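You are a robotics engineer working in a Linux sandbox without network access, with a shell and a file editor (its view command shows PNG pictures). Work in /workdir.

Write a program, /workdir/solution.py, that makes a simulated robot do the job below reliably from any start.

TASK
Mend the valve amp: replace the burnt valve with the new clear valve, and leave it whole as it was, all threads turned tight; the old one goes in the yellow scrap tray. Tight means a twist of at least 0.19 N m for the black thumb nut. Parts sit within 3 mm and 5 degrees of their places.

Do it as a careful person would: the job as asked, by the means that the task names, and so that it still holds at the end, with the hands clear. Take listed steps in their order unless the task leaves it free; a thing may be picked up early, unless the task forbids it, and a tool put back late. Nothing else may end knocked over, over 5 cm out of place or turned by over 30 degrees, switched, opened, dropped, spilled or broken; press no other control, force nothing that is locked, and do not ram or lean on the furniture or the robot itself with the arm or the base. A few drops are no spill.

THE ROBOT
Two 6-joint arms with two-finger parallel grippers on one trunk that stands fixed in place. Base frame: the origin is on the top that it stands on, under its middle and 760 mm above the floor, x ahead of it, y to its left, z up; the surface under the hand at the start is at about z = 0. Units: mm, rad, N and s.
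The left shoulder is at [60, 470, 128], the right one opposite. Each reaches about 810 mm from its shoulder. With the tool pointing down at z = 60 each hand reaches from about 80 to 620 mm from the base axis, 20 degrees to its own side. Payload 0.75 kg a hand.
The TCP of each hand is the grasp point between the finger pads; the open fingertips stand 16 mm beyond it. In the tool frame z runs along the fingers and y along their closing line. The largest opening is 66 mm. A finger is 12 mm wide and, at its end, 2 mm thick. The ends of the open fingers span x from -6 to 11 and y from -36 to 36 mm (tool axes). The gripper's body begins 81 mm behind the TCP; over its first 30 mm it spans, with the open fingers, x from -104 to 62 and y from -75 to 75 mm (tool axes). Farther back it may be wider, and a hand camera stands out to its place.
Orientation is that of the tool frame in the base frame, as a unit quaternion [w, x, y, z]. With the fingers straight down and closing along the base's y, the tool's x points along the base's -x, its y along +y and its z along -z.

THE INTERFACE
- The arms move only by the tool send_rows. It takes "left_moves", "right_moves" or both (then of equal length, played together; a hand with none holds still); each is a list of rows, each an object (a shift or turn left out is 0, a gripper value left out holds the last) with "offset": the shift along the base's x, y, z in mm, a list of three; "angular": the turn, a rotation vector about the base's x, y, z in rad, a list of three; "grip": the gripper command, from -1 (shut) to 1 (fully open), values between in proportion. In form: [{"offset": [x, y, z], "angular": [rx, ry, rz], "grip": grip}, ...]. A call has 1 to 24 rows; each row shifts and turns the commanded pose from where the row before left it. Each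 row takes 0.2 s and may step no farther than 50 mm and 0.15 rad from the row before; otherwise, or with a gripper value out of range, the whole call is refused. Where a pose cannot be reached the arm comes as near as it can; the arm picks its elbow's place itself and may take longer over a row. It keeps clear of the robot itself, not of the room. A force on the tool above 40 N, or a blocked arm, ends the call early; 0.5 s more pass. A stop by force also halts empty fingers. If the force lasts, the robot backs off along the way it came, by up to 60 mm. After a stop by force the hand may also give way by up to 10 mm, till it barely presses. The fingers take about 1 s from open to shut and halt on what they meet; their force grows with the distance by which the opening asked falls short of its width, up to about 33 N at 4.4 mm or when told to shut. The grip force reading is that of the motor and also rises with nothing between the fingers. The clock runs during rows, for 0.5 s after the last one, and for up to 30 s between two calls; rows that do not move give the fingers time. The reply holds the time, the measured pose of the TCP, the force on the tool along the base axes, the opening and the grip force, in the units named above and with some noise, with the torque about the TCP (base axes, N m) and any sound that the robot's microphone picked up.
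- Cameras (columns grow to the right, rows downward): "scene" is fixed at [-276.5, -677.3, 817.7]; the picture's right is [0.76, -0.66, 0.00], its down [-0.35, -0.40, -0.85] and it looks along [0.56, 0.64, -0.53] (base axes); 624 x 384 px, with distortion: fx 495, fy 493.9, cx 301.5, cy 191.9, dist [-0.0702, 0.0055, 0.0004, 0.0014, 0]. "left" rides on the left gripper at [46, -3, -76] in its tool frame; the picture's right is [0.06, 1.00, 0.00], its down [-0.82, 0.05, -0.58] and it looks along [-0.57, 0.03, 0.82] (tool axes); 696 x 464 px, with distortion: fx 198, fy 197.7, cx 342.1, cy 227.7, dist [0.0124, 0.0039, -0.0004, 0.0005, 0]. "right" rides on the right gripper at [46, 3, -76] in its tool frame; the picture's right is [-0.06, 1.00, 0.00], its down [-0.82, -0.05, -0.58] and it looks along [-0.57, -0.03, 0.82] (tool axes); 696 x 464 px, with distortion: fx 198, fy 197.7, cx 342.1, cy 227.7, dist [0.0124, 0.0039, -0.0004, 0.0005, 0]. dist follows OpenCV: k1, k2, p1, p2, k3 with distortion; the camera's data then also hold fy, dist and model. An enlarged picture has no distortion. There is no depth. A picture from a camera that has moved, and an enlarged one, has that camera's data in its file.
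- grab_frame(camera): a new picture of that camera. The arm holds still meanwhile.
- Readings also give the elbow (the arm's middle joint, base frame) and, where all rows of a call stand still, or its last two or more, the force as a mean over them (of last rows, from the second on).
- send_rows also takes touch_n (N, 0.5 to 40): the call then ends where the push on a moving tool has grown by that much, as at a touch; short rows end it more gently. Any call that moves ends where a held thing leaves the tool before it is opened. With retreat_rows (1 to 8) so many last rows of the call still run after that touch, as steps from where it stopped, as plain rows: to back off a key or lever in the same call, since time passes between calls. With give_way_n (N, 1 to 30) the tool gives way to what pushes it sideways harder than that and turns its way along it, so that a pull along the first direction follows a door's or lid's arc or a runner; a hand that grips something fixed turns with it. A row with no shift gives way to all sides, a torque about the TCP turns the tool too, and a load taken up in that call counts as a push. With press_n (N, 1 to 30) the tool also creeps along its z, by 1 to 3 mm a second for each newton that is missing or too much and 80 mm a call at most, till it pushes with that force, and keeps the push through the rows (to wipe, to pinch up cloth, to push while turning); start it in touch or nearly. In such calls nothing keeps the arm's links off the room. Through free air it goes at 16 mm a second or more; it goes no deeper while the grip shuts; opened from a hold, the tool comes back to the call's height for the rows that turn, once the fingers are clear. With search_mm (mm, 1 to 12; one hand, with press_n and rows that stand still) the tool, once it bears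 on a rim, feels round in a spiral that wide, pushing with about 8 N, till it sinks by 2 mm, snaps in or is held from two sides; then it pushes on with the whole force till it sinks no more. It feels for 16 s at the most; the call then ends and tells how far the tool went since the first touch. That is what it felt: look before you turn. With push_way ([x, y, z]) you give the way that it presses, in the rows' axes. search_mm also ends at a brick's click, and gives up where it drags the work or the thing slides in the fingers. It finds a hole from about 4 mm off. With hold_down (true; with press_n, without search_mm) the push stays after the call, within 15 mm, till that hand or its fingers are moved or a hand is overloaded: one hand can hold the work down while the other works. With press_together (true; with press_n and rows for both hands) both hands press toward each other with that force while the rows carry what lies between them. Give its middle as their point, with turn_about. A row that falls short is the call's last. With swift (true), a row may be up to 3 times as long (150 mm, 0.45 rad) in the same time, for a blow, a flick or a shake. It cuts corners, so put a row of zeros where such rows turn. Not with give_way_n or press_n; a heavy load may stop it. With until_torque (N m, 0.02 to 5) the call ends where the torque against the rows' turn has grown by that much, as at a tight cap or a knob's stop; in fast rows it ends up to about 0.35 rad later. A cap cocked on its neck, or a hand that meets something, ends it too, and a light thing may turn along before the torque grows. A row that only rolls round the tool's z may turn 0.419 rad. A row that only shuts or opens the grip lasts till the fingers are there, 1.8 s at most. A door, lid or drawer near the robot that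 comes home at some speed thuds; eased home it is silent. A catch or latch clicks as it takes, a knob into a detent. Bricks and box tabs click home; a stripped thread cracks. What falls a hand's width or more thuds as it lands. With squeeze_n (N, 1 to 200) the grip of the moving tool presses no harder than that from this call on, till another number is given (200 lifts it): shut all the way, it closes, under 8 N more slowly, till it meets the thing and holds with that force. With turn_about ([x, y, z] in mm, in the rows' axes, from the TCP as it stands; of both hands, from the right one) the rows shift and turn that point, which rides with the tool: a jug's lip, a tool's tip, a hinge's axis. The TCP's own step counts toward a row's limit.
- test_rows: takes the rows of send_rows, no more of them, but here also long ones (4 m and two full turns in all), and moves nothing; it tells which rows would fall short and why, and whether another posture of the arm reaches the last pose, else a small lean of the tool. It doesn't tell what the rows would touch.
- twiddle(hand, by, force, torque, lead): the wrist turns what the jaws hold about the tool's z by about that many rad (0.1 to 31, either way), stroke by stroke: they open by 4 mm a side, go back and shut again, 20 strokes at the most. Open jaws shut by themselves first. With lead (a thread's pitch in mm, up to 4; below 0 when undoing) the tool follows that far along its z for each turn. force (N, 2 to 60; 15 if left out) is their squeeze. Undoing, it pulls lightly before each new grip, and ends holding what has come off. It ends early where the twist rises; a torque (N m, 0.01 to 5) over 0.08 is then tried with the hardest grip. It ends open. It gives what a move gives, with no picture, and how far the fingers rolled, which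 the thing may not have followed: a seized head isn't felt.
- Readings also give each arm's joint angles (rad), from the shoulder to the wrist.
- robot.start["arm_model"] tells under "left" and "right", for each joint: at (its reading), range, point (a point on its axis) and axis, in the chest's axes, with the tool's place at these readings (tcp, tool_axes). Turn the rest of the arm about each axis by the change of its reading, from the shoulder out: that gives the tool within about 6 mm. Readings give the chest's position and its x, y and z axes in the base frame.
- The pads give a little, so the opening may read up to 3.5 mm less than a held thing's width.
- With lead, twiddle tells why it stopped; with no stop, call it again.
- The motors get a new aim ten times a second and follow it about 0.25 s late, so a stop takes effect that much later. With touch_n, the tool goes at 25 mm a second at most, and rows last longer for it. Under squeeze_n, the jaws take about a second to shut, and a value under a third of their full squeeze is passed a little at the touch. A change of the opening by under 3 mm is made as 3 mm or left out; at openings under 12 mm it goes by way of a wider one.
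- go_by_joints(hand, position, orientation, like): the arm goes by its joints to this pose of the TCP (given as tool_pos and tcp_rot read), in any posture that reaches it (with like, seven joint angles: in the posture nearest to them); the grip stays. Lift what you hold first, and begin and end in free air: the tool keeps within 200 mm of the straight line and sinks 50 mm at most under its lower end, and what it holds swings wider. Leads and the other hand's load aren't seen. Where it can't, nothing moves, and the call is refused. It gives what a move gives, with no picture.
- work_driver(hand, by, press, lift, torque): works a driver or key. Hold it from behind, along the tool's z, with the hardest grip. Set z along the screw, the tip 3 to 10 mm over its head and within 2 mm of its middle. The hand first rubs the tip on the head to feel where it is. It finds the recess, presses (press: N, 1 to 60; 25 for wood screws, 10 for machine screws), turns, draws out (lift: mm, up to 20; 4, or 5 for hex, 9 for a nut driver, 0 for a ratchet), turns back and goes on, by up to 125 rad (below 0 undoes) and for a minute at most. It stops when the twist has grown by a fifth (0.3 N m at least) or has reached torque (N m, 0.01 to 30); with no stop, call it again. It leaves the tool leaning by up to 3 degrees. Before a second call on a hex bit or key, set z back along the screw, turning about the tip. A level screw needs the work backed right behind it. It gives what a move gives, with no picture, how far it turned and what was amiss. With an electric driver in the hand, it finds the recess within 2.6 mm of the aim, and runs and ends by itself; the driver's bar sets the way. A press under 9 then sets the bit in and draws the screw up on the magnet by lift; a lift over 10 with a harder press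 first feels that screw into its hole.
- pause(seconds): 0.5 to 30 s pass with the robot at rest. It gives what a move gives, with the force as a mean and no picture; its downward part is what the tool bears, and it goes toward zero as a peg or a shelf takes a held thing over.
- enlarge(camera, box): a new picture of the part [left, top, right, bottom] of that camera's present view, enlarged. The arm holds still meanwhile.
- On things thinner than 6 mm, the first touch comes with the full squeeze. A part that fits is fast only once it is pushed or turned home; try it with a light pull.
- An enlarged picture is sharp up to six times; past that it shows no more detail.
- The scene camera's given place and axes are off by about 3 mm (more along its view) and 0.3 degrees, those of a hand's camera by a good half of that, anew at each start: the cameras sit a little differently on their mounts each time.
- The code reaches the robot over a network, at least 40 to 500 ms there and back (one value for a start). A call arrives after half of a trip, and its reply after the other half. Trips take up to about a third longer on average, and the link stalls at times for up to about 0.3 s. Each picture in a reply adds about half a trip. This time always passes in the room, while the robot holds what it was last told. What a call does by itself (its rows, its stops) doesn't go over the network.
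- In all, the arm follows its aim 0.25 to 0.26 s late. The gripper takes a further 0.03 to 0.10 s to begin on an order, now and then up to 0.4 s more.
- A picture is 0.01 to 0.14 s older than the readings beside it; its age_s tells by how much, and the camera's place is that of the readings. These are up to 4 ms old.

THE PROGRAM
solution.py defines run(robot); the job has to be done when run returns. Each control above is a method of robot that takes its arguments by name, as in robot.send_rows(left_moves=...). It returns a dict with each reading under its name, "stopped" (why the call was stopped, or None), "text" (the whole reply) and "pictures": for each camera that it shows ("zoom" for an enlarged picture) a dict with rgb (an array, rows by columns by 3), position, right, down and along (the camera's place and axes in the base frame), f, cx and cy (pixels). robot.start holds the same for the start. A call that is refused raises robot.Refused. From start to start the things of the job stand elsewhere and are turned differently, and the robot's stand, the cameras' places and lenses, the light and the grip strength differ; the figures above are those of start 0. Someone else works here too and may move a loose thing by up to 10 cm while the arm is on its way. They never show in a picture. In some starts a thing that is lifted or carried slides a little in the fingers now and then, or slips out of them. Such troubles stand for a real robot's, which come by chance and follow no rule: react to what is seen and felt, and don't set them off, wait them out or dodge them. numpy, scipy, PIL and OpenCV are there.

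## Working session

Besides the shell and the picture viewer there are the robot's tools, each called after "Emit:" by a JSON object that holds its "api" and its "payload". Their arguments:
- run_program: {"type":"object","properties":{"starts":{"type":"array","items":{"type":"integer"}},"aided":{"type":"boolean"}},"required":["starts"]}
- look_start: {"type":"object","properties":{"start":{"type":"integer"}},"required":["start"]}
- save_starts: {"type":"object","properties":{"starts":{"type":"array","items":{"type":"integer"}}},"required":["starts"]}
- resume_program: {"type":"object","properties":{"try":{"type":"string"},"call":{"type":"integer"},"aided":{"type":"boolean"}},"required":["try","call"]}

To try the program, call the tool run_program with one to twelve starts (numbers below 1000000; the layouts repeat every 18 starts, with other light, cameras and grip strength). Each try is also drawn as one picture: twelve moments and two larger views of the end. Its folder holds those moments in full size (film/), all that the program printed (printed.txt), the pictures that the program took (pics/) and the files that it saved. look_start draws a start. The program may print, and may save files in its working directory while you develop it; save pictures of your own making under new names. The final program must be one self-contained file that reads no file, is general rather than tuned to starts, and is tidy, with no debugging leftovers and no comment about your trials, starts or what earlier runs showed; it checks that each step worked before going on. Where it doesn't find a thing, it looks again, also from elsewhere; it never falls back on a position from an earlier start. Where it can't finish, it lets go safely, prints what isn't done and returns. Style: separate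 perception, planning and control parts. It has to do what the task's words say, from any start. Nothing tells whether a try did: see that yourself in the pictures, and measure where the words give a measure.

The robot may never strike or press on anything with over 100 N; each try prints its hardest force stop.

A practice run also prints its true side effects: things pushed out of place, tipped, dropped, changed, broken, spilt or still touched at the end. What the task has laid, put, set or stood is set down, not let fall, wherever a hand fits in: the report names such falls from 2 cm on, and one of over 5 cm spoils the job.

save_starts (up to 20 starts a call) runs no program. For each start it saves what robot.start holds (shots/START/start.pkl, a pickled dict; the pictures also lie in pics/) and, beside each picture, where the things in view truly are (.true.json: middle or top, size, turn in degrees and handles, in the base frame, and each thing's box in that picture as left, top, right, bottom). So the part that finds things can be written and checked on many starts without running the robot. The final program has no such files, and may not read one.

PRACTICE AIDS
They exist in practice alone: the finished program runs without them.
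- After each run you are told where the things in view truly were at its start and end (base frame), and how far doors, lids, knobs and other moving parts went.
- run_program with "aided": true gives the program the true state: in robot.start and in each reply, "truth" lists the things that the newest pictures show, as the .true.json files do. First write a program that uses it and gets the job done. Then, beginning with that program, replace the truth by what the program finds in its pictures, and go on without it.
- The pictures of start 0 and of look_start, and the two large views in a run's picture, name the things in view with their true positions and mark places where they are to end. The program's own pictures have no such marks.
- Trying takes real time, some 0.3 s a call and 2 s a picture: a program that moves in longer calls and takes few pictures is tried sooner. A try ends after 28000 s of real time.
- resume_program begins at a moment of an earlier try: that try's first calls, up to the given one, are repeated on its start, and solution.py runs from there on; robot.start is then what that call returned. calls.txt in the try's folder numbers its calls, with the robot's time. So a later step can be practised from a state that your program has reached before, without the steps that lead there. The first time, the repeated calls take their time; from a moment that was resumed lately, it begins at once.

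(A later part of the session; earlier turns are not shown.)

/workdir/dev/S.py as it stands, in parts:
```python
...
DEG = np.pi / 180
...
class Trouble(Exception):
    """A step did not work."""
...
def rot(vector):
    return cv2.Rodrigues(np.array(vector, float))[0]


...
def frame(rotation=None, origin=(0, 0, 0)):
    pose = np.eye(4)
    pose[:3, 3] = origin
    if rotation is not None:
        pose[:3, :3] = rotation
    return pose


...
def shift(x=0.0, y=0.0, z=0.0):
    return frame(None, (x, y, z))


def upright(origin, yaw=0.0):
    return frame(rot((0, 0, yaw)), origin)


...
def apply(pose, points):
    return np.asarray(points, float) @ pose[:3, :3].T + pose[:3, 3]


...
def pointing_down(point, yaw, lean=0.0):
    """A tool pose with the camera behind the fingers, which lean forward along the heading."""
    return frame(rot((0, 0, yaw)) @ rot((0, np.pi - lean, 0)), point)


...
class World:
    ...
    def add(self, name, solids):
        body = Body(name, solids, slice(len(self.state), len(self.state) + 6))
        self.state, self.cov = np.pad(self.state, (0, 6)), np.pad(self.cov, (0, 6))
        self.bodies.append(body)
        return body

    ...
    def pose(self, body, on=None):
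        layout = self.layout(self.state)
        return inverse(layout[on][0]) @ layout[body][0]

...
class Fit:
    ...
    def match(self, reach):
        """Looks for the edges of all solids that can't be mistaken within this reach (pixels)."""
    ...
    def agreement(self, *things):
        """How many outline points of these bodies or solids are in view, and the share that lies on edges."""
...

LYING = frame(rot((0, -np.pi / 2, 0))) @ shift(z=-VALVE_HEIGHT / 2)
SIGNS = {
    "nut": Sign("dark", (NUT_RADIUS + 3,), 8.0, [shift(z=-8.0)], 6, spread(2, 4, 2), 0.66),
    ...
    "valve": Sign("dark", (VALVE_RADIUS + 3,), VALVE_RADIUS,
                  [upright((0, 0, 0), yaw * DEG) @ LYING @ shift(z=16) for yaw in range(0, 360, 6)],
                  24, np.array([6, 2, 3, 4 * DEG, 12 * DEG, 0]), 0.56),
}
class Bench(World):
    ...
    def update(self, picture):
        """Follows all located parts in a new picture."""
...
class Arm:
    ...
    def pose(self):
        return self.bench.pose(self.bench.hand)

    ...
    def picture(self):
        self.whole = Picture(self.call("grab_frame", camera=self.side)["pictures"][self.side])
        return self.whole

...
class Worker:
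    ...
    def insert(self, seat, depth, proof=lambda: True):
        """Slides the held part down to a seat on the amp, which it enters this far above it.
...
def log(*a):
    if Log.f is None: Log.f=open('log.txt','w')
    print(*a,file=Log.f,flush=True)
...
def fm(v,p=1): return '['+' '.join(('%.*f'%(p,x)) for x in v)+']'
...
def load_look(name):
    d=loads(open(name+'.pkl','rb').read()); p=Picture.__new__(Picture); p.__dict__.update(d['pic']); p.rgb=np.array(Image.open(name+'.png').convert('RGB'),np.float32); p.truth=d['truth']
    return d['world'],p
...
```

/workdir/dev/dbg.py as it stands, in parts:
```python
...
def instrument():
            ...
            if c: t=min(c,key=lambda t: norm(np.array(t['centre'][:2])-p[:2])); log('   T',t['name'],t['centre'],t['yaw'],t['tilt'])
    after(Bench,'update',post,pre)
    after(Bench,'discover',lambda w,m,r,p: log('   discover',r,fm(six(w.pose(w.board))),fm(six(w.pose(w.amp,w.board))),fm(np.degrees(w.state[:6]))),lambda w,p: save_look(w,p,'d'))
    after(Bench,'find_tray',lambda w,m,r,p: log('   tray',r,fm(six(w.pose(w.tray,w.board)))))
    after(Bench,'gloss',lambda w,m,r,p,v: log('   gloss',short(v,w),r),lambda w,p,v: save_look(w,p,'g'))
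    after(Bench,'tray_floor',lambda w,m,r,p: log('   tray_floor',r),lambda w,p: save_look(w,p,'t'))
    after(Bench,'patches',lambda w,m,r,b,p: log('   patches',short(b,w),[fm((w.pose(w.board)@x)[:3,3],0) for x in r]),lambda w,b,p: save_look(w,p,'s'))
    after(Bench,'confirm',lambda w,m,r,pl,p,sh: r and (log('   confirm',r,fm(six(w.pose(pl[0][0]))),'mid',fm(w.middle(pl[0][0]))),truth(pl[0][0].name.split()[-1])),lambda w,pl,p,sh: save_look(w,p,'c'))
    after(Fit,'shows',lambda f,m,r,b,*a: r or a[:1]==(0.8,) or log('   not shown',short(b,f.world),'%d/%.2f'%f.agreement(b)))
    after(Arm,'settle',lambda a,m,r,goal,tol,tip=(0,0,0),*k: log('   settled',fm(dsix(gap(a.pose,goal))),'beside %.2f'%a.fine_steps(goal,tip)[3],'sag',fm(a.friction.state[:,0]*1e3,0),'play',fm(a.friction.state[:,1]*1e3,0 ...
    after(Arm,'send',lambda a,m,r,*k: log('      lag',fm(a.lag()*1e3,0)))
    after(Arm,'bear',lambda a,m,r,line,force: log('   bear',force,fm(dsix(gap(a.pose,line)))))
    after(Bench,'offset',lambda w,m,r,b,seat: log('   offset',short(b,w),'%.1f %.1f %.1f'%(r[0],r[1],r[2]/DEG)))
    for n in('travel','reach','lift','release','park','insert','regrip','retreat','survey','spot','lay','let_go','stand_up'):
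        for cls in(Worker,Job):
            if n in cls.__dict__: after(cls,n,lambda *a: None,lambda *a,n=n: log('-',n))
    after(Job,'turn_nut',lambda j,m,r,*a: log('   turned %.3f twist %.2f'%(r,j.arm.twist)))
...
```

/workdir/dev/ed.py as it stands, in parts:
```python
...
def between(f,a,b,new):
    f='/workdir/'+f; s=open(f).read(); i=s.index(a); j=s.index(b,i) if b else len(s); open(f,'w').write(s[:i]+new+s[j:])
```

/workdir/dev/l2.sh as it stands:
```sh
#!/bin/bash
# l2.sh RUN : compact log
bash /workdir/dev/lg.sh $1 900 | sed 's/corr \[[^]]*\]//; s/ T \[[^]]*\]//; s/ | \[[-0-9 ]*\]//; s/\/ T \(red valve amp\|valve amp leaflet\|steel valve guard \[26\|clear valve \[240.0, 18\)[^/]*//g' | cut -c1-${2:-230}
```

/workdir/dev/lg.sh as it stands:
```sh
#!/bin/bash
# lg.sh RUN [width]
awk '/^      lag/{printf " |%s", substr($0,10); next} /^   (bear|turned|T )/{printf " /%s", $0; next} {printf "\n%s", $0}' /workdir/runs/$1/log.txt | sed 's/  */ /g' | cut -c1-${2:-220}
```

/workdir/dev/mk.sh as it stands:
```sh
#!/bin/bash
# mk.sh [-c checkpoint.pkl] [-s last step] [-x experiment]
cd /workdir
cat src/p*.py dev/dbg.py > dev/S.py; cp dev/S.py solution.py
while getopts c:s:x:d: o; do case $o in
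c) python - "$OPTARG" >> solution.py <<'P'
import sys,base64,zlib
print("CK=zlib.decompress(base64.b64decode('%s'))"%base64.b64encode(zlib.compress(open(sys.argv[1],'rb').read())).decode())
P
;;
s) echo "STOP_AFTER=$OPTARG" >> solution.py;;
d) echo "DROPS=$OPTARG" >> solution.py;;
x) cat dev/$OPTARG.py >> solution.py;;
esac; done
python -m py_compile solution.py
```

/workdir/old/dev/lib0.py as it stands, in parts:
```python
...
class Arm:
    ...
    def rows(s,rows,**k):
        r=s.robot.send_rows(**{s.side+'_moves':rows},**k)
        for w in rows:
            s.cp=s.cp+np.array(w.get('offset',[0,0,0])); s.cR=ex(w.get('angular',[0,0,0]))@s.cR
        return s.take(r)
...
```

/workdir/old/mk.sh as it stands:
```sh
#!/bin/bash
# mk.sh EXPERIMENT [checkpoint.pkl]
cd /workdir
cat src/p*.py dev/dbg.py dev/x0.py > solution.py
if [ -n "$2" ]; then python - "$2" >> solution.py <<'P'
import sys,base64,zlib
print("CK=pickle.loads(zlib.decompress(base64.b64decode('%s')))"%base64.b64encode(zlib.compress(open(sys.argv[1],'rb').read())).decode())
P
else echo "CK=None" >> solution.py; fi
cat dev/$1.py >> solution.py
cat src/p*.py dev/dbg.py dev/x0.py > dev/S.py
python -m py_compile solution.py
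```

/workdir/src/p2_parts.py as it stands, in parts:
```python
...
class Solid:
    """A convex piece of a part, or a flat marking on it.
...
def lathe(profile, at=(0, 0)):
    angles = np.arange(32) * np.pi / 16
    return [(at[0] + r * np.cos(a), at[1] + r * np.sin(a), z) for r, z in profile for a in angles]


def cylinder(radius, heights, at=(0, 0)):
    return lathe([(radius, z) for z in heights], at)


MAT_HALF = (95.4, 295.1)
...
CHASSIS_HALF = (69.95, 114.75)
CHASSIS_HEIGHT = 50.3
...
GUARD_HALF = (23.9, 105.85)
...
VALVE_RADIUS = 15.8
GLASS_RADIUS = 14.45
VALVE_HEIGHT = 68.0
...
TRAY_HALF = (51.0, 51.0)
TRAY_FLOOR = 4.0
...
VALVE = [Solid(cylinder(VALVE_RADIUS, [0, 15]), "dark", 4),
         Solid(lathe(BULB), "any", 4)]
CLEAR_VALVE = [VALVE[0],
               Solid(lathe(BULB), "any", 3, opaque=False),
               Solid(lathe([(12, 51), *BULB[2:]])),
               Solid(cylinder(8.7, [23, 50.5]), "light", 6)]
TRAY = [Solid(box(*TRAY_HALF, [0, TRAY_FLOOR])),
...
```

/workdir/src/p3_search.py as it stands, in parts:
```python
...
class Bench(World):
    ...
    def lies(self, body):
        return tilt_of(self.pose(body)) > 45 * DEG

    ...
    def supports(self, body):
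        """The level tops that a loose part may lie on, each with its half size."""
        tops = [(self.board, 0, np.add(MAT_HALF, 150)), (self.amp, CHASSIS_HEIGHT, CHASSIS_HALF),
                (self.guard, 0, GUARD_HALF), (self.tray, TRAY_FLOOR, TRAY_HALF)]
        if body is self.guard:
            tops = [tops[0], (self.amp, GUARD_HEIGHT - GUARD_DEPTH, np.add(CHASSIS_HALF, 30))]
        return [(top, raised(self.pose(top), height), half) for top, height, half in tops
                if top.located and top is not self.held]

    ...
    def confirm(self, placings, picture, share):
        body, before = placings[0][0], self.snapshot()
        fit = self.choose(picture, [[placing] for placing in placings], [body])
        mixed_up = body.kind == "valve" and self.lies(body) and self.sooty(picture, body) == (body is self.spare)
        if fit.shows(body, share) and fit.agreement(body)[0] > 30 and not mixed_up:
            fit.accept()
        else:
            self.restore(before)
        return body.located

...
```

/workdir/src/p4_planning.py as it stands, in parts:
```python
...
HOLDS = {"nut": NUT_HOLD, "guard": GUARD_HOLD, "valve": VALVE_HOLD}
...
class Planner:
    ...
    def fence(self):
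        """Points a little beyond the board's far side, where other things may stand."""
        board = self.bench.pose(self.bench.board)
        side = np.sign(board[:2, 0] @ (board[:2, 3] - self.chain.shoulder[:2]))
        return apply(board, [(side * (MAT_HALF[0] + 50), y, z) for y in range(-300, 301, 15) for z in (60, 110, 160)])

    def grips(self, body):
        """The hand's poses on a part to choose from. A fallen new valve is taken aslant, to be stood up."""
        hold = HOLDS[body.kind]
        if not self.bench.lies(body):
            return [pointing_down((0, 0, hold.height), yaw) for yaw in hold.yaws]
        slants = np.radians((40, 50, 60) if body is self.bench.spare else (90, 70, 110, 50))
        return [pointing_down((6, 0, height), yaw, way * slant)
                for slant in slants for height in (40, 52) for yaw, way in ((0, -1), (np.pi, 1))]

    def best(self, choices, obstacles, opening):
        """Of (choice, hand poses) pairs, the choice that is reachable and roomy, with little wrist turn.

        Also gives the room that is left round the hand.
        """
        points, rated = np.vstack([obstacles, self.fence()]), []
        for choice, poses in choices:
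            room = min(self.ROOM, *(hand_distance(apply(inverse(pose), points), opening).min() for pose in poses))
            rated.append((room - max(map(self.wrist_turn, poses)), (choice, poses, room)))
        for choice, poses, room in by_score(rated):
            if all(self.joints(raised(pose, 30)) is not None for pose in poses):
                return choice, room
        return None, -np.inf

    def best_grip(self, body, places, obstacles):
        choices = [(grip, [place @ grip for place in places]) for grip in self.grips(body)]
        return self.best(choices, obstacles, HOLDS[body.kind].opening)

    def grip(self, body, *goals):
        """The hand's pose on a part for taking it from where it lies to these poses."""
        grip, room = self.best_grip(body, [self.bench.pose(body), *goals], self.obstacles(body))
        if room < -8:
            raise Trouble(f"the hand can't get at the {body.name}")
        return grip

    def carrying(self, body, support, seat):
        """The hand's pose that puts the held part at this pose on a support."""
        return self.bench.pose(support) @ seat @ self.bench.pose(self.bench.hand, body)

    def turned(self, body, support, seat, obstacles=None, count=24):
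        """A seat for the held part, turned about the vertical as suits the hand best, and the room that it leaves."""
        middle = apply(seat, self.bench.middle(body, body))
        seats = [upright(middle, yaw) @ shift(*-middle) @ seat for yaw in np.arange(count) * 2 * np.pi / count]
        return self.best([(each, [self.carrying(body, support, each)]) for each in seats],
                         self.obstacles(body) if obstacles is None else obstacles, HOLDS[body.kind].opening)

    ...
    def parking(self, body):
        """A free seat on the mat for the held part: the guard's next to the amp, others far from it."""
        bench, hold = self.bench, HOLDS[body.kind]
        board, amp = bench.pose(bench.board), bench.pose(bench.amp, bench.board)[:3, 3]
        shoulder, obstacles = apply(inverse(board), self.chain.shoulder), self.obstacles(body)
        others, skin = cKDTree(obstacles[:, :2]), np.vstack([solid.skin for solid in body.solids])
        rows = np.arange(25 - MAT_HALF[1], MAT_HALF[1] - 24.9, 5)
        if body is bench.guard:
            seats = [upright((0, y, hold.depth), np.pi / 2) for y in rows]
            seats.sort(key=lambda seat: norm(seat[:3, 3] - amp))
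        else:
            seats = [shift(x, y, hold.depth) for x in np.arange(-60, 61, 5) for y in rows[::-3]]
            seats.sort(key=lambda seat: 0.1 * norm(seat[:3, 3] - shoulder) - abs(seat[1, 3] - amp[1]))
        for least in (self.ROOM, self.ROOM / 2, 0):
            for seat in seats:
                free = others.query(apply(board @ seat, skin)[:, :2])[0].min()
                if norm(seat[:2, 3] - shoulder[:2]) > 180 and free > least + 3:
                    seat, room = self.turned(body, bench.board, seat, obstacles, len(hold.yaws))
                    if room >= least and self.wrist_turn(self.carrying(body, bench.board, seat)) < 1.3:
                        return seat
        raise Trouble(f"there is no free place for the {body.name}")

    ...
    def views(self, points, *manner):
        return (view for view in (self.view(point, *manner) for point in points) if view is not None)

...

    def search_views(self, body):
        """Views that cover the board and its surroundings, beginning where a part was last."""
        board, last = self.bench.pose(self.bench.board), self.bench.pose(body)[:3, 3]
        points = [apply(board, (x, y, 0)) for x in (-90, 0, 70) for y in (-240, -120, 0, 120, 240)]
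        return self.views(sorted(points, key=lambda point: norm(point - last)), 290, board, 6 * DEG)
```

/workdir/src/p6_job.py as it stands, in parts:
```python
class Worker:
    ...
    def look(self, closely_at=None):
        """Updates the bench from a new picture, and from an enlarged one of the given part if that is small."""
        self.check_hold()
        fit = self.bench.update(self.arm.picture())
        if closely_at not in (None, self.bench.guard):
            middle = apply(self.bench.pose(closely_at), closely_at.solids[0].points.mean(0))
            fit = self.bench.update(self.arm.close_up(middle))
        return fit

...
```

View /tmp/a.png

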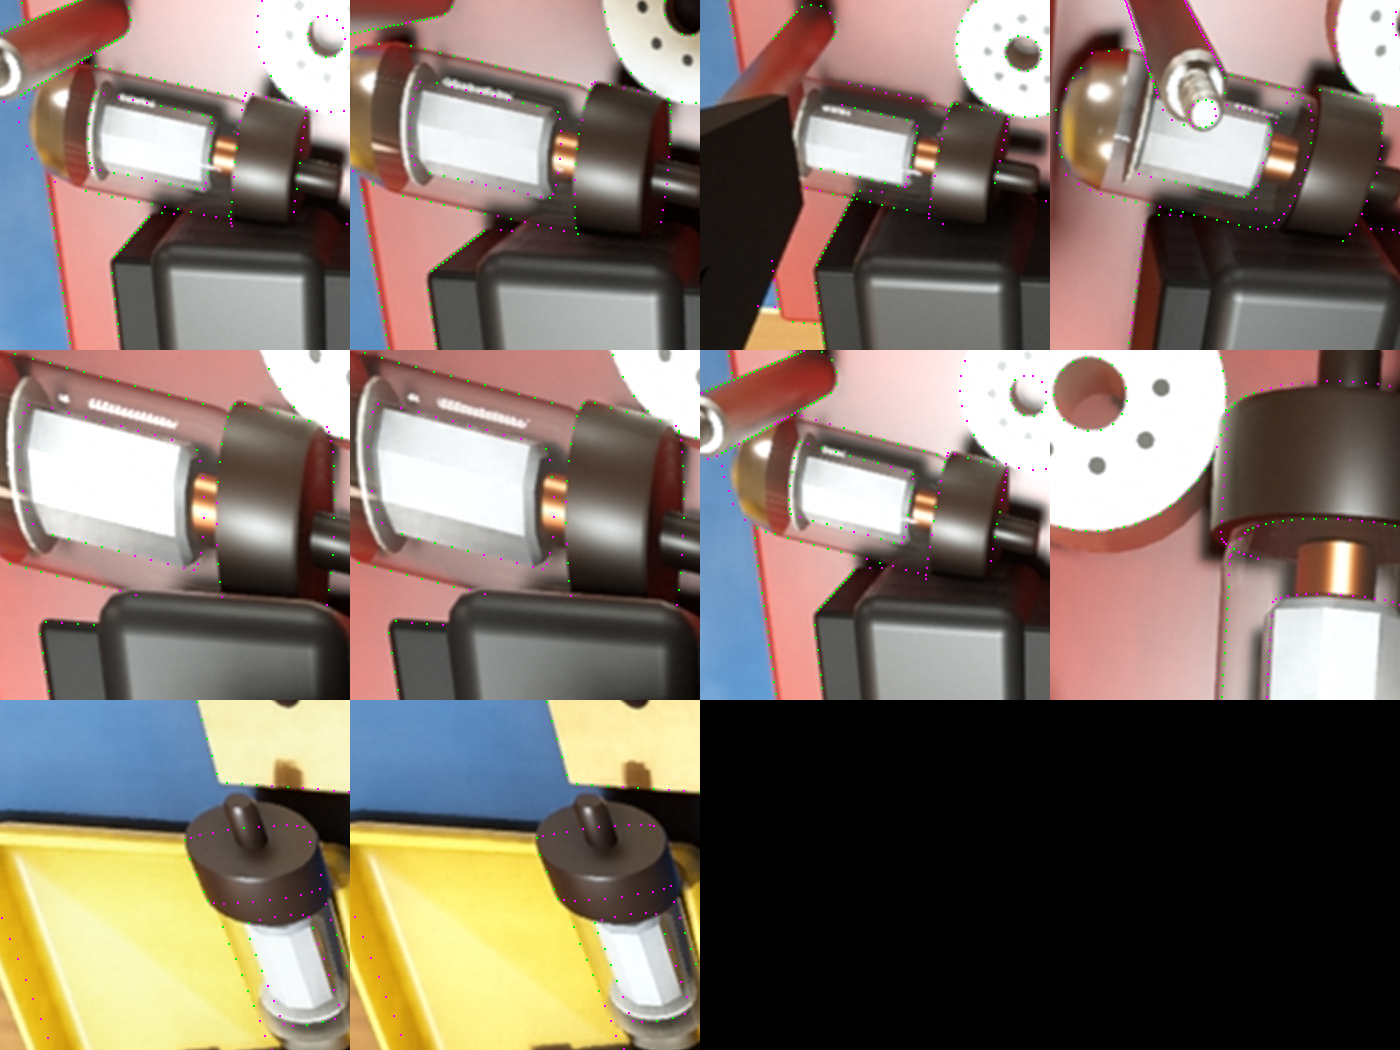

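```bash
cd /workdir && python - <<'E'
import sys; sys.path.insert(0,'dev'); from ed import *
sub('src/p2_parts.py','Solid(cylinder(8.7, [23, 50.5]), "light", 6)]','Solid(cylinder(8.8, [23.5, 50.5]), "any", 1.5)]')
sub('src/p3_search.py','''[upright((0, 0, 0), yaw * DEG) @ LYING @ shift(z=16) for yaw in range(0, 360, 6)],
                  24, np.array([6, 2, 3, 4 * DEG, 12 * DEG, 0]), 0.56),''','''[lying(yaw * DEG, slope * DEG) @ shift(z=18) for yaw in range(0, 360, 8) for slope in (-22, 0, 22)],
                  21, np.array([5, 2, 3, 4 * DEG, 10 * DEG, 0]), 0.54),''')
sub('src/p3_search.py','''LYING = frame(rot((0, -np.pi / 2, 0))) @ shift(z=-VALVE_HEIGHT / 2)
''','''def lying(yaw=0.0, slope=0.0):
    """The pose of a valve that lies with its middle at the origin, or with one end propped up from there."""
    return upright((0, 0, 28 * abs(slope)), yaw) @ frame(rot((0, slope - np.pi / 2, 0))) @ shift(z=-VALVE_HEIGHT / 2)


''')
sub('src/p6_job.py','@ LYING','@ lying()')
E
bash dev/mk.sh; python dev/t20.py; cat > dev/t22.py <<'E'
import sys,glob,re,collections; sys.path.insert(0,'dev'); from S import *
import S
from multiprocessing import Pool
OLD=[Solid(cylinder(VALVE_RADIUS, [0, 17.4]), "dark", 4),Solid(lathe([(GLASS_RADIUS, 17.4), (GLASS_RADIUS, 56), (12.5, 63), (3, VALVE_HEIGHT)]), "any", 4)]
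def one(f):
    step=-1; out=[]; k=0
    for l in open(f):
        m=re.match(r'== STEP (\d+)',l)
        if m: step=int(m[1]); k=0
        m=re.search(r'^#(\d+) look',l)
        if m and step in(5,7):
            k+=1; row=[]
            for model in (OLD,VALVE,CLEAR_VALVE)[:2+(step==7)]:
                w,p=load_look('%s/L%03d'%(f[:-8],int(m[1]))); b=w.spare if step==7 else [v for v in w.valves if 'burnt' in v.name][0]; b.solids=model
                fit=w.update(p); T=w.pose(b,w.hand); row.append(np.r_[fit.agreement(b),apply(T,(0,0,-11.5))])
            row=np.array(row); row[:,2:]-=row[0,2:].copy(); out.append(((step,k),row))
    return out
D=collections.defaultdict(list)
for o in Pool(2).imap(one,glob.glob('runs/039*/log.txt')):
    for k,r in o: D[k].append(r)
for k,v in sorted(D.items()):
    v=np.array(v); print(k,len(v),' | '.join('%d %.2f min %.2f d%s'%(v[:,i,0].mean(),v[:,i,1].mean(),v[:,i,1].min(),fm(v[:,i,2:].mean(0),2)) for i in range(v.shape[1])))
E
python dev/t22.py
```

```text
036_start102/L269c True [273.2 73.6 77.3] tilt 89 [(93, np.float64(0.6881720430107527)), (28, 0.54), (33, 0.82), (32, 0.69)] 2.2s
036_start102/L276c True [274.1 73.9 76.0] tilt 90 [(105, np.float64(0.638095238095238)), (31, 0.61), (40, 0.82), (34, 0.44)] 2.4s
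036_start102/L283c False [286.4 94.7 94.3] tilt 66 [(74, np.float64(0.35135135135135137)), (23, 0.48), (37, 0.38), (14, 0.07)] 2.2s
036_start102/L290c False [277.7 75.8 77.5] tilt 88 [(101, np.float64(0.4752475247524752)), (31, 0.19), (49, 0.57), (21, 0.67)] 2.4s
036_start102/L297c True [273.4 73.5 75.8] tilt 90 [(102, np.float64(0.6176470588235294)), (31, 0.65), (37, 0.92), (34, 0.26)] 2.4s
036_start102/L300c True [273.3 73.4 75.6] tilt 90 [(102, np.float64(0.6274509803921569)), (31, 0.71), (37, 0.89), (34, 0.26)] 2.5s
036_start102/L316c True [273.6 73.1 77.8] tilt 89 [(91, np.float64(0.6373626373626373)), (28, 0.46), (31, 0.74), (32, 0.69)] 2.2s
036_start102/L306 True [258.5 64.8 76.3] tilt 87 [(224, np.float64(0.6785714285714286)), (66, 0.35), (99, 0.87), (59, 0.73)] 3.9s
035_start17/L232c False [288.3 -47.3 30.9] tilt 66 [(71, np.float64(0.5352112676056338)), (29, 0.52), (25, 0.68), (17, 0.35)] 1.9s
035_start17/L235c True [288.1 -47.6 30.8] tilt 67 [(69, np.float64(0.5652173913043478)), (27, 0.67), (25, 0.56), (17, 0.41)] 1.9s
(5, 1) 8 54 0.74 min 0.65 d[0.00 0.00 0.00] | 53 0.75 min 0.67 d[0.01 0.01 -0.00]
(5, 2) 8 182 0.87 min 0.82 d[0.00 0.00 0.00] | 179 0.87 min 0.82 d[0.01 0.00 -0.01]
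(5, 3) 8 94 0.79 min 0.71 d[0.00 0.00 0.00] | 93 0.80 min 0.71 d[0.01 -0.00 -0.00]
(5, 4) 8 52 0.80 min 0.75 d[0.00 0.00 0.00] | 51 0.81 min 0.75 d[0.02 -0.01 -0.06]
(7, 1) 8 55 0.64 min 0.62 d[0.00 0.00 0.00] | 55 0.64 min 0.59 d[0.00 0.00 -0.00] | 60 0.61 min 0.58 d[0.00 0.01 -0.00]
(7, 2) 8 184 0.79 min 0.74 d[0.00 0.00 0.00] | 181 0.78 min 0.73 d[0.01 -0.00 -0.02] | 196 0.77 min 0.72 d[0.00 0.00 -0.02]
(7, 3) 8 93 0.63 min 0.58 d[0.00 0.00 0.00] | 91 0.63 min 0.56 d[0.00 0.00 -0.00] | 108 0.64 min 0.59 d[0.01 0.00 -0.00]
(7, 4) 8 54 0.78 min 0.58 d[0.00 0.00 0.00] | 52 0.78 min 0.60 d[0.01 0.00 -0.00] | 68 0.80 min 0.60 d[-0.02 -0.01 -0.01]
(7, 5) 8 54 0.77 min 0.68 d[0.00 0.00 0.00] | 52 0.77 min 0.70 d[0.01 0.00 -0.00] | 68 0.81 min 0.75 d[-0.01 -0.01 0.00]
(7, 6) 8 163 0.93 min 0.90 d[0.00 0.00 0.00] | 160 0.93 min 0.90 d[0.01 0.00 -0.04] | 209 0.90 min 0.88 d[0.01 -0.01 -0.02]
(7, 7) 8 53 0.82 min 0.73 d[0.00 0.00 0.00] | 52 0.84 min 0.75 d[0.01 0.00 0.00] | 67 0.84 min 0.76 d[-0.02 -0.00 0.03]
(7, 8) 8 163 0.91 min 0.87 d[0.00 0.00 0.00] | 160 0.92 min 0.89 d[0.01 0.00 -0.04] | 209 0.89 min 0.86 d[0.01 -0.01 -0.01]
(7, 9) 8 53 0.79 min 0.73 d[0.00 0.00 0.00] | 52 0.80 min 0.74 d[0.01 0.00 0.00] | 66 0.82 min 0.74 d[-0.02 -0.00 0.02]
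(7, 10) 8 53 0.74 min 0.64 d[0.00 0.00 0.00] | 52 0.75 min 0.65 d[0.03 0.00 0.01] | 67 0.77 min 0.69 d[-0.05 -0.00 0.01]
(7, 11) 8 79 0.74 min 0.57 d[0.00 0.00 0.00] | 77 0.73 min 0.59 d[0.01 0.02 -0.01] | 91 0.74 min 0.60 d[-0.02 0.02 -0.01]
(7, 12) 8 148 0.89 min 0.75 d[0.00 0.00 0.00] | 145 0.90 min 0.76 d[0.01 0.00 -0.03] | 159 0.89 min 0.80 d[-0.02 0.00 -0.03]
(7, 13) 2 51 0.65 min 0.63 d[0.00 0.00 0.00] | 50 0.66 min 0.65 d[0.03 -0.00 -0.01] | 64 0.68 min 0.63 d[-0.05 -0.00 -0.04]
(7, 14) 2 54 0.70 min 0.68 d[0.00 0.00 0.00] | 51 0.67 min 0.61 d[0.00 0.02 -0.02] | 55 0.66 min 0.60 d[-0.04 0.02 -0.04]
(7, 15) 2 182 0.92 min 0.90 d[0.00 0.00 0.00] | 177 0.93 min 0.91 d[0.01 -0.00 -0.03] | 192 0.90 min 0.88 d[-0.01 0.01 -0.04]
```

```bash
cd /workdir && python - <<'E'
import sys; sys.path.insert(0,'dev'); from ed import *
between('src/p4_planning.py','    def grips(self, body):','    def best(self','''    def grips(self, body):
        """Sets of hand poses on a part, the preferred one first. A fallen new valve is best taken aslant."""
        hold = HOLDS[body.kind]
        if not self.bench.lies(body):
            return [[pointing_down((0, 0, hold.height), yaw) for yaw in hold.yaws]]
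        return [[pointing_down((6, 0, height), 0, -slant * DEG) for slant in slants for height in (40, 52)]
                for slants in [(50,)] * (body is self.bench.spare) + [(90, 70, 110)]]

''')
between('src/p4_planning.py','    def best_grip(self','    def carrying','''    def grip(self, body, *goals):
        """The hand's pose on a part for taking it from where it lies to these poses."""
        places, obstacles = [self.bench.pose(body), *goals], self.obstacles(body)
        options = [self.best([(grip, [place @ grip for place in places]) for grip in grips], obstacles, body)
                   for grips in self.grips(body)]
        grip, room = max(options, key=lambda option: min(option[1], 0))
        if room < -8:
            raise Trouble(f"the hand can't get at the {body.name}")
        return grip

''')
sub('src/p4_planning.py','def best(self, choices, obstacles, opening):','def best(self, choices, obstacles, body):')
sub('src/p4_planning.py','''Also gives the room that is left round the hand.
        """
        points, rated = np.vstack([obstacles, self.fence()]), []''','''Also gives the room that is left round the hand, when it is open for this part.
        """
        points, opening, rated = np.vstack([obstacles, self.fence()]), HOLDS[body.kind].opening, []''')
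sub('src/p4_planning.py','self.obstacles(body) if obstacles is None else obstacles, HOLDS[body.kind].opening)','self.obstacles(body) if obstacles is None else obstacles, body)')
sub('src/p4_planning.py','''            seats = [shift(x, y, hold.depth) for x in np.arange(-60, 61, 5) for y in rows[::-3]]
''','''            rest = shift(z=VALVE_RADIUS) @ lying() if bench.lies(body) else shift(z=hold.depth)
            seats = [shift(x, y) @ rest for x in np.arange(-60, 61, 5) for y in rows[::-3]]
''')
between('src/p4_planning.py','    def search_views',None,'''    def search_views(self, body):
        """Views that cover the board and its surroundings, beginning where a part was last seen."""
        board = self.bench.pose(self.bench.board)
        points = [apply(board, (x, y, 0)) for x in (-150, -50, 50) for y in (-270, -135, 0, 135, 270)]
        points.sort(key=lambda point: norm(point - body.last_seen))
        return self.views([body.last_seen * (1, 1, 0), *points], 290, board, 6 * DEG)
''')
sub('src/p3_search.py','''        tops = [(self.board, 0, np.add(MAT_HALF, 150)), (self.amp, CHASSIS_HEIGHT, CHASSIS_HALF),
                (self.guard, 0, GUARD_HALF), (self.tray, TRAY_FLOOR, TRAY_HALF)]
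        if body is self.guard:
            tops = [tops[0], (self.amp''','''        tops = [(self.board, 0, np.add(MAT_HALF, 150)), (self.amp, CHASSIS_HEIGHT, CHASSIS_HALF),
                (self.guard, 0, GUARD_HALF)]
        if body is self.guard:
            tops = [tops[0], (self.amp''')
sub('src/p3_search.py','fit.agreement(body)[0] > 30 and','fit.agreement(body)[0] > 40 and')
sub('src/p6_job.py','''        fit = self.bench.update(self.arm.picture())
        if closely_at''','''        fit = self.bench.update(self.arm.picture())
        count, share = fit.agreement(self.bench.amp)
        if count > 50 and share < 0.3:
            raise Trouble("the amp is not where it should be")
        if closely_at''')
E
cat dev/t15.py; bash dev/mk.sh; for r in 102 109 110 111 112 113 114 115; do bash dev/l2.sh 039_start$r 300 | awk '/STEP 7/{f=1} /STEP 8/{f=0} f' | grep -c "settled"; done; ls runs/039_start115/ck* runs/039_start111/ck* runs/039_start102/ck* | tr '\n' ' '
```

```text
import sys; sys.path.insert(0,'/workdir/dev'); from S import *
w,p=load_look('runs/038_start105/L233s'); P=Planner(w); v=w.spare
for pos in [(200,-90,27),(150,-35,16),(100,20,16),(80,-80,16),(290,0,27),(265,100,77),(200,114,77),(220,-190,16)]:
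    out=[]
    for yaw in range(0,360,45):
        w.put(v,None,upright(pos,yaw*DEG)@LYING,np.zeros(6))
        g,room=P.best_grip(v,[w.pose(v)],P.obstacles(v))
        if g is None: out.append('   --   '); continue
        w.put(v,w.hand,inverse(g),np.zeros(6))
        s,r2=P.turned(v,w.amp,w.pose(w.board,w.amp)@shift(*BLOCK_AT,BLOCK_HEIGHT))
        s,r3=P.turned(v,w.amp,shift(*SOCKETS[0],SOCKET_HEIGHT+8))
        out.append('%3.0f/%2.0f/%2.0f'%(room,r2,r3))
    print(pos,*out)
3
2
2
2
2
2
3
2
runs/039_start102/ck000.pkl runs/039_start102/ck005.pkl runs/039_start102/ck081.pkl runs/039_start102/ck155.pkl runs/039_start102/ck178.pkl runs/039_start102/ck182.pkl runs/039_start102/ck204.pkl runs/039_start102/ck214.pkl runs/039_start102/ck261.pkl runs/039_start102/ck290.pkl runs/039_start102/ck424.pkl runs/039_start102/ck530.pkl runs/039_start111/ck000.pkl runs/039_start111/ck005.pkl runs/039_start111/ck087.pkl runs/039_start111/ck166.pkl runs/039_start111/ck186.pkl runs/039_start111/ck190.pkl runs/039_start111/ck211.pkl runs/039_start111/ck221.pkl runs/039_start111/ck261.pkl runs/039_start111/ck294.pkl runs/039_start111/ck392.pkl runs/039_start111/ck492.pkl runs/039_start115/ck000.pkl runs/039_start115/ck005.pkl runs/039_start115/ck072.pkl runs/039_start115/ck145.pkl runs/039_start115/ck165.pkl runs/039_start115/ck169.pkl runs/039_start115/ck189.pkl runs/039_start115/ck199.pkl runs/039_start115/ck238.pkl runs/039_start115/ck267.pkl runs/039_start115/ck377.pkl runs/039_start115/ck475.pkl 
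```

```bash
cd /workdir && for r in 102 114; do bash dev/l2.sh 039_start$r 330 | awk '/STEP 7/{f=1} /STEP 8/{f=0} f' | sed -n '/- insert/,$p' | sed 's/look.*new:/look new:/; s/| hand \[[^]]*\]//; s/J6 [-0-9.]* //' | cut -c1-215 | head -34; done
```

```text
- insert
- travel
#228 13r [20.9 153.8 27.0] -0.01 t 337.1 p [244.2 116.2 166.5] F [-0.5 0.0 1.0] op 27.4 33.2
 not shown new 56/0.70
#229 look new:52/0.79   | held [-26.0 -37.8 104.0 -0.3 -0.3 -0.1] grip [0.2 -0.1 53.3 -0.3 0.1 -75.0] / T clear valve [239.0, 112.0, 143.0] -90.0 0
#230 look new:164/0.90   | held [-26.0 -37.8 104.1 -0.3 -0.4 -0.1] grip [0.1 -0.2 53.0 -0.2 0.2 -75.0] / T clear valve [239.0, 113.0, 143.0] -90.0 0
#231 5r [1.0 1.6 -24.0] -0.00 t 340.1 p [246.5 117.2 139.0] F [-0.7 0.0 1.3] op 27.4 32.9
#232 look new:52/0.83   | held [-23.6 -36.8 76.9 -0.4 -0.1 0.1] grip [0.2 -0.3 53.2 -0.1 0.3 -75.0] / T clear valve [241.0, 113.0, 116.0] -90.0 0
#233 look new:164/0.90   | held [-23.8 -36.9 77.2 -0.3 -0.1 -0.0] grip [0.1 -0.3 52.9 -0.1 0.3 -75.0] / T clear valve [241.0, 113.0, 116.0] -90.0 0
#234 2r [-1.1 -0.6 6.1] -0.00 t 342.2 p [245.6 117.6 138.6] F [0.6 -2.4 -0.7] op 27.4 33.2
#235 2r [0.5 0.3 -0.4] 0.01 t 343.2 p [246.1 117.9 138.6] F [2.3 -1.9 -0.8] op 27.4 33.4
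#236 2r [-0.4 -0.1 -0.0] -0.00 t 344.3 p [246.1 117.9 138.6] F [1.6 -4.0 0.6] op 27.4 33.3
#237 2r [-0.1 -0.1 -0.0] 0.00 t 345.3 p [246.1 117.9 138.6] F [2.6 -4.1 1.4] op 27.4 33.6
#238 2r [-0.1 -0.1 -0.0] 0.00 t 346.4 p [245.1 117.6 138.6] F [2.1 -3.2 -0.3] op 27.4 32.8
 settled [0.2 0.2 -2.8 0.3 -0.5 -0.1] beside 1.06 sag [-0 -22 -4 0 -1 3] play [3 16 3 1 0 5]
 offset new 0.9 5.8 0.6
#239 6r [0.0 -0.3 -14.1] 0.00 t 348.2 p [244.5 118.4 135.8] F [-1.4 3.2 8.8] op 27.4 32.6
 not shown new 52/0.77
#240 look new:52/0.77   | held [-26.4 -35.3 74.2 0.1 0.7 0.1] grip [0.2 -0.4 52.9 -0.1 0.3 -75.0] / T clear valve [239.0, 115.0, 113.0] -90.0 1
 offset new 1.5 3.2 0.7
#241 4r [-0.7 1.1 30.3] 0.00 t 350.5 p [242.6 121.0 149.8] F [0.2 -0.5 -3.6] op 27.4 33.2
#242 2r [-0.5 -0.4 -20.4] -0.00 t 351.5 p [246.4 119.1 141.7] F [0.4 0.6 0.9] op 27.4 33.3
#243 look new:52/0.81   | held [-24.0 -34.3 80.0 0.3 0.2 0.1] grip [0.2 -0.5 52.9 -0.1 0.3 -75.0] / T clear valve [241.0, 115.0, 119.0] -90.0 1
#244 look new:164/0.91   | held [-24.2 -34.3 80.1 0.4 0.2 0.0] grip [0.2 -0.4 52.7 -0.0 0.3 -75.0] / T clear valve [241.0, 115.0, 119.0] -90.0 1
#245 2r [-1.1 -0.5 10.4] -0.00 t 353.6 p [245.3 117.7 144.3] F [1.8 -4.8 0.6] op 27.4 33.2
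#246 2r [1.9 -0.3 -12.2] -0.01 t 354.7 p [245.3 117.9 140.3] F [-0.8 -0.7 1.4] op 27.4 32.6
 settled [0.1 -0.2 -4.8 0.8 0.5 -0.1] beside 0.20 sag [1 -15 -3 0 -3 0] play [3 12 3 1 1 5]
 offset new 0.6 7.8 0.9
#247 7r [0.1 0.1 -9.8] 0.01 t 356.7 p [245.4 117.8 132.8] F [-0.5 1.3 5.2] op 27.4 33.2
 not shown new 54/0.78
#248 look new:52/0.75   | held [-24.8 -35.9 71.2 -0.1 -0.2 0.1] grip [0.2 -0.5 52.9 0.1 0.3 -75.0] / T clear valve [240.0, 114.0, 110.0] -90.0 0
 offset new 0.3 0.2 0.2
#249 2r [-1.7 3.0 -4.1] 0.00 t 358.5 p [245.6 117.9 132.5] F [1.5 -2.2 8.5] op 27.4 32.8 / bear 12 [-0.3 -0.3 -8.5 0.1 0.0 -0.1]
#250 2r [-0.8 0.9 -4.0] -0.00 t 359.6 p [245.7 117.7 130.6] F [1.9 -2.3 9.3] op 27.4 33.3 / bear 16 [-0.4 -0.1 -6.5 -0.1 -0.1 -0.1]
- insert
- travel
#235 13r [18.9 151.8 33.4] -0.00 t 337.3 p [245.7 121.7 163.6] F [-0.5 -0.3 1.4] op 27.3 31.7
#236 look new:50/0.86   | held [-24.5 -34.7 100.4 -0.3 -0.2 -0.1] grip [0.2 -0.1 51.5 -0.0 0.2 -75.0] / T clear valve [241.0, 115.0, 140.0] -90.0 0
#237 look new:150/0.94   | held [-24.5 -34.9 100.4 -0.3 -0.1 -0.2] grip [0.0 -0.0 51.3 0.1 0.2 -75.0] / T clear valve [241.0, 115.0, 139.0] -90.0 0
#238 4r [-2.1 -2.2 -20.4] 0.00 t 339.7 p [246.4 121.1 142.5] F [0.3 -0.7 1.6] op 27.3 33.2
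#239 look new:50/0.86   | held [-23.9 -35.4 79.4 0.1 0.0 0.2] grip [0.1 -0.1 51.5 0.0 0.2 -75.0] / T clear valve [241.0, 114.0, 119.0] -90.0 0
#240 look new:150/0.89   | held [-24.1 -35.5 79.5 0.2 0.2 0.1] grip [-0.0 -0.0 51.4 0.0 0.1 -75.0] / T clear valve [241.0, 114.0, 119.0] -90.0 0
#241 2r [-1.0 0.4 8.1] -0.00 t 341.7 p [246.0 120.7 141.2] F [2.1 -3.0 -0.2] op 27.3 33.3
#242 2r [1.3 -0.3 -2.3] -0.00 t 342.8 p [245.0 121.9 141.8] F [-0.2 1.0 -1.5] op 27.3 33.2
#243 2r [0.9 -1.5 0.6] -0.00 t 343.8 p [245.0 121.3 141.6] F [-1.4 1.6 -1.5] op 27.3 32.8
#244 2r [0.6 -0.1 -0.2] 0.01 t 344.8 p [245.6 120.6 141.6] F [0.2 0.3 -0.4] op 27.3 33.5
#245 2r [-1.9 0.5 0.0] -0.01 t 345.9 p [244.6 121.8 142.0] F [-0.5 0.9 -0.4] op 27.3 32.7
#246 2r [0.9 -1.2 0.4] -0.00 t 347.1 p [244.9 120.0 141.7] F [0.2 0.4 -1.5] op 27.3 32.9
 settled [0.5 0.8 -4.9 0.9 0.4 -0.1] beside 1.24 sag [7 -18 -8 -1 -4 3] play [4 12 9 2 1 4]
 offset new 1.6 7.9 1.0
#247 7r [-0.4 -0.7 -15.1] 0.01 t 349.1 p [245.2 118.8 137.0] F [-1.7 3.8 6.4] op 27.3 33.3
 not shown new 50/0.74
#248 look new:50/0.74   | held [-24.9 -38.2 74.2 -0.3 -0.0 0.0] grip [0.0 -0.1 51.5 0.1 0.1 -75.0] / T clear valve [240.0, 112.0, 114.0] -90.0 0
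 offset new 2.2 3.2 0.3
#249 4r [0.7 -1.9 29.3] -0.00 t 351.2 p [245.8 118.3 149.8] F [-0.2 0.3 -2.4] op 27.3 32.8
#250 2r [-1.2 5.0 -20.6] -0.00 t 352.2 p [244.4 120.3 142.9] F [0.5 -1.0 1.2] op 27.3 33.1
#251 look new:50/0.88   | held [-25.6 -36.2 80.0 -0.1 -0.0 0.0] grip [0.0 -0.2 51.5 0.1 0.1 -75.0] / T clear valve [239.0, 113.0, 119.0] -90.0 0
#252 look new:151/0.91   | held [-25.8 -36.3 80.0 0.0 0.1 -0.1] grip [0.0 -0.1 51.4 -0.0 0.1 -75.0] / T clear valve [239.0, 113.0, 119.0] -90.0 0
#253 2r [0.9 1.1 7.6] 0.01 t 354.2 p [244.4 120.5 141.6] F [2.0 -5.6 -0.4] op 27.3 32.6
#254 2r [0.3 -3.2 -1.8] 0.00 t 355.2 p [244.6 120.3 142.3] F [-0.9 1.0 -1.0] op 27.3 33.0
#255 2r [0.1 0.5 0.7] 0.00 t 356.3 p [244.6 120.3 142.3] F [-1.2 1.4 -0.8] op 27.3 33.1
#256 2r [0.2 0.1 0.0] 0.00 t 357.3 p [244.6 120.3 142.3] F [-0.2 1.1 -1.4] op 27.3 32.8
#257 2r [0.2 0.1 0.0] 0.00 t 358.3 p [244.5 120.5 142.3] F [-1.0 2.5 -1.3] op 27.3 32.5
#258 2r [0.4 -0.1 -0.0] 0.00 t 359.3 p [244.5 120.5 142.3] F [-1.3 2.2 -1.0] op 27.3 33.2
 settled [0.6 0.1 -5.5 0.5 0.1 0.1] beside 0.81 sag [6 -18 -7 -7 -6 6] play [5 12 9 2 1 5]
 offset new 0.8 8.5 0.5
#259 7r [-0.6 -0.6 -15.5] -0.00 t 361.3 p [245.5 120.1 134.2] F [-2.6 3.1 4.2] op 27.3 33.2
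#260 look new:50/0.84   | held [-24.7 -36.0 71.3 0.4 0.0 -0.1] grip [0.0 -0.2 51.5 0.0 0.1 -75.0] / T clear valve [240.0, 113.0, 111.0] -90.0 1
```

```bash
cd /workdir && sed -i "s/r or a\[:1\]==(0.8,) or log/r or b is f.world.held or log/" dev/dbg.py && bash dev/mk.sh -c runs/039_start115/ck199.pkl -s 7 -d "{7:('mid',0.1)}"
```

```text
(no output)
```

Emit:
{"api": "resume_program", "payload": {"try": "039_start115", "call": 199, "aided": true}}

```text
start 115: the program ran to its end; ended at 454 s after 114 calls; force stops 0; side effects: none; picture: runs/040_start115/film.png
truly, at the start (base frame, mm): red valve amp middle [258.0, 150.0, 88.0], turned -90.0 degrees; steel valve guard middle [240.0, 150.0, 146.0], turned -90.0 degrees; clear valve middle [240.0, 186.0, 103.0], turned -90.0 degrees; clear valve middle [220.0, -35.0, 54.0], turned -90.0 degrees; black thumb nut middle [240.0, 242.0, 158.0], turned -90.0 degrees; black thumb nut middle [240.0, 58.0, 158.0], turned -90.0 degrees; burnt valve middle [240.0, 114.0, 103.0], turned -90.0 degrees; amp scrap top [309.0, -82.0, 15.0], turned -90.0 degrees; valve amp leaflet middle [464.0, 356.0, 133.0], turned -90.0 degrees; music box lid middle [268.0, -630.0, 80.0], turned to -0.0 degrees (shut 0.0, open 100.0); coffee mill crank middle [490.0, -383.0, 101.0], turned to 0.0 degrees (shut 0.0, open 360.0); coffee bean jar middle [470.0, -470.0, 50.0], turned -90.0 degrees; music box crank middle [280.0, -657.0, 40.0], turned to 0.0 degrees (shut 0.0, open 360.0); music box middle [270.0, -630.0, 38.0], turned -90.0 degrees; coffee pot middle [270.0, -263.0, 45.0], turned 90.0 degrees; tea glass middle [450.0, -620.0, 43.0], turned 90.0 degrees
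truly, at the end (base frame, mm): red valve amp middle [261.0, 149.0, 88.0], turned -89.0 degrees; steel valve guard middle [266.0, 344.0, 18.0], turned 1.0 degrees; clear valve middle [242.0, 185.0, 103.0], turned -89.0 degrees; clear valve middle [244.0, 113.0, 103.0], turned -11.0 degrees; black thumb nut middle [270.0, 421.0, 17.0], turned -105.0 degrees; black thumb nut middle [231.0, 419.0, 17.0], turned -92.0 degrees; burnt valve middle [314.0, -78.0, 31.0], turned 158.0 degrees; amp scrap top [311.0, -82.0, 15.0], turned -90.0 degrees; repair work board middle [267.0, 150.0, 13.0], turned -90.0 degrees; yellow scrap tray middle [311.0, -82.0, 22.0], turned -90.0 degrees; music box lid middle [268.0, -630.0, 80.0], turned to -0.0 degrees (shut 0.0, open 100.0); coffee mill crank middle [490.0, -383.0, 101.0], turned to 0.0 degrees (shut 0.0, open 360.0); coffee bean jar middle [470.0, -470.0, 50.0], turned -90.0 degrees; valve amp leaflet middle [464.0, 356.0, 133.0], turned -90.0 degrees; music box crank middle [280.0, -657.0, 40.0], turned to 0.0 degrees (shut 0.0, open 360.0); music box middle [270.0, -630.0, 38.0], turned -90.0 degrees
truly, parts that move: music box lid turns from 0 (shut) to 100 (open) degrees: -0 at the start, -0 to -0 on the way, -0 at the end; coffee mill crank turns from 0 (shut) to 360 (open) degrees: 0 at the start, 0 to 0 on the way, 0 at the end; music box crank turns from 0 (shut) to 360 (open) degrees: 0 at the start, 0 to 0 on the way, 0 at the end; soda stand head slides from 0 (shut) to 150 (open) mm: 0 at the start, 0 to 0 on the way, 0 at the end; soda siphon stand gas button slides from 0 (shut) to 6 (open) mm: -0 at the start, -0 to -0 on the way, -0 at the end
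Trouble: the new valve has left the fingers.
```

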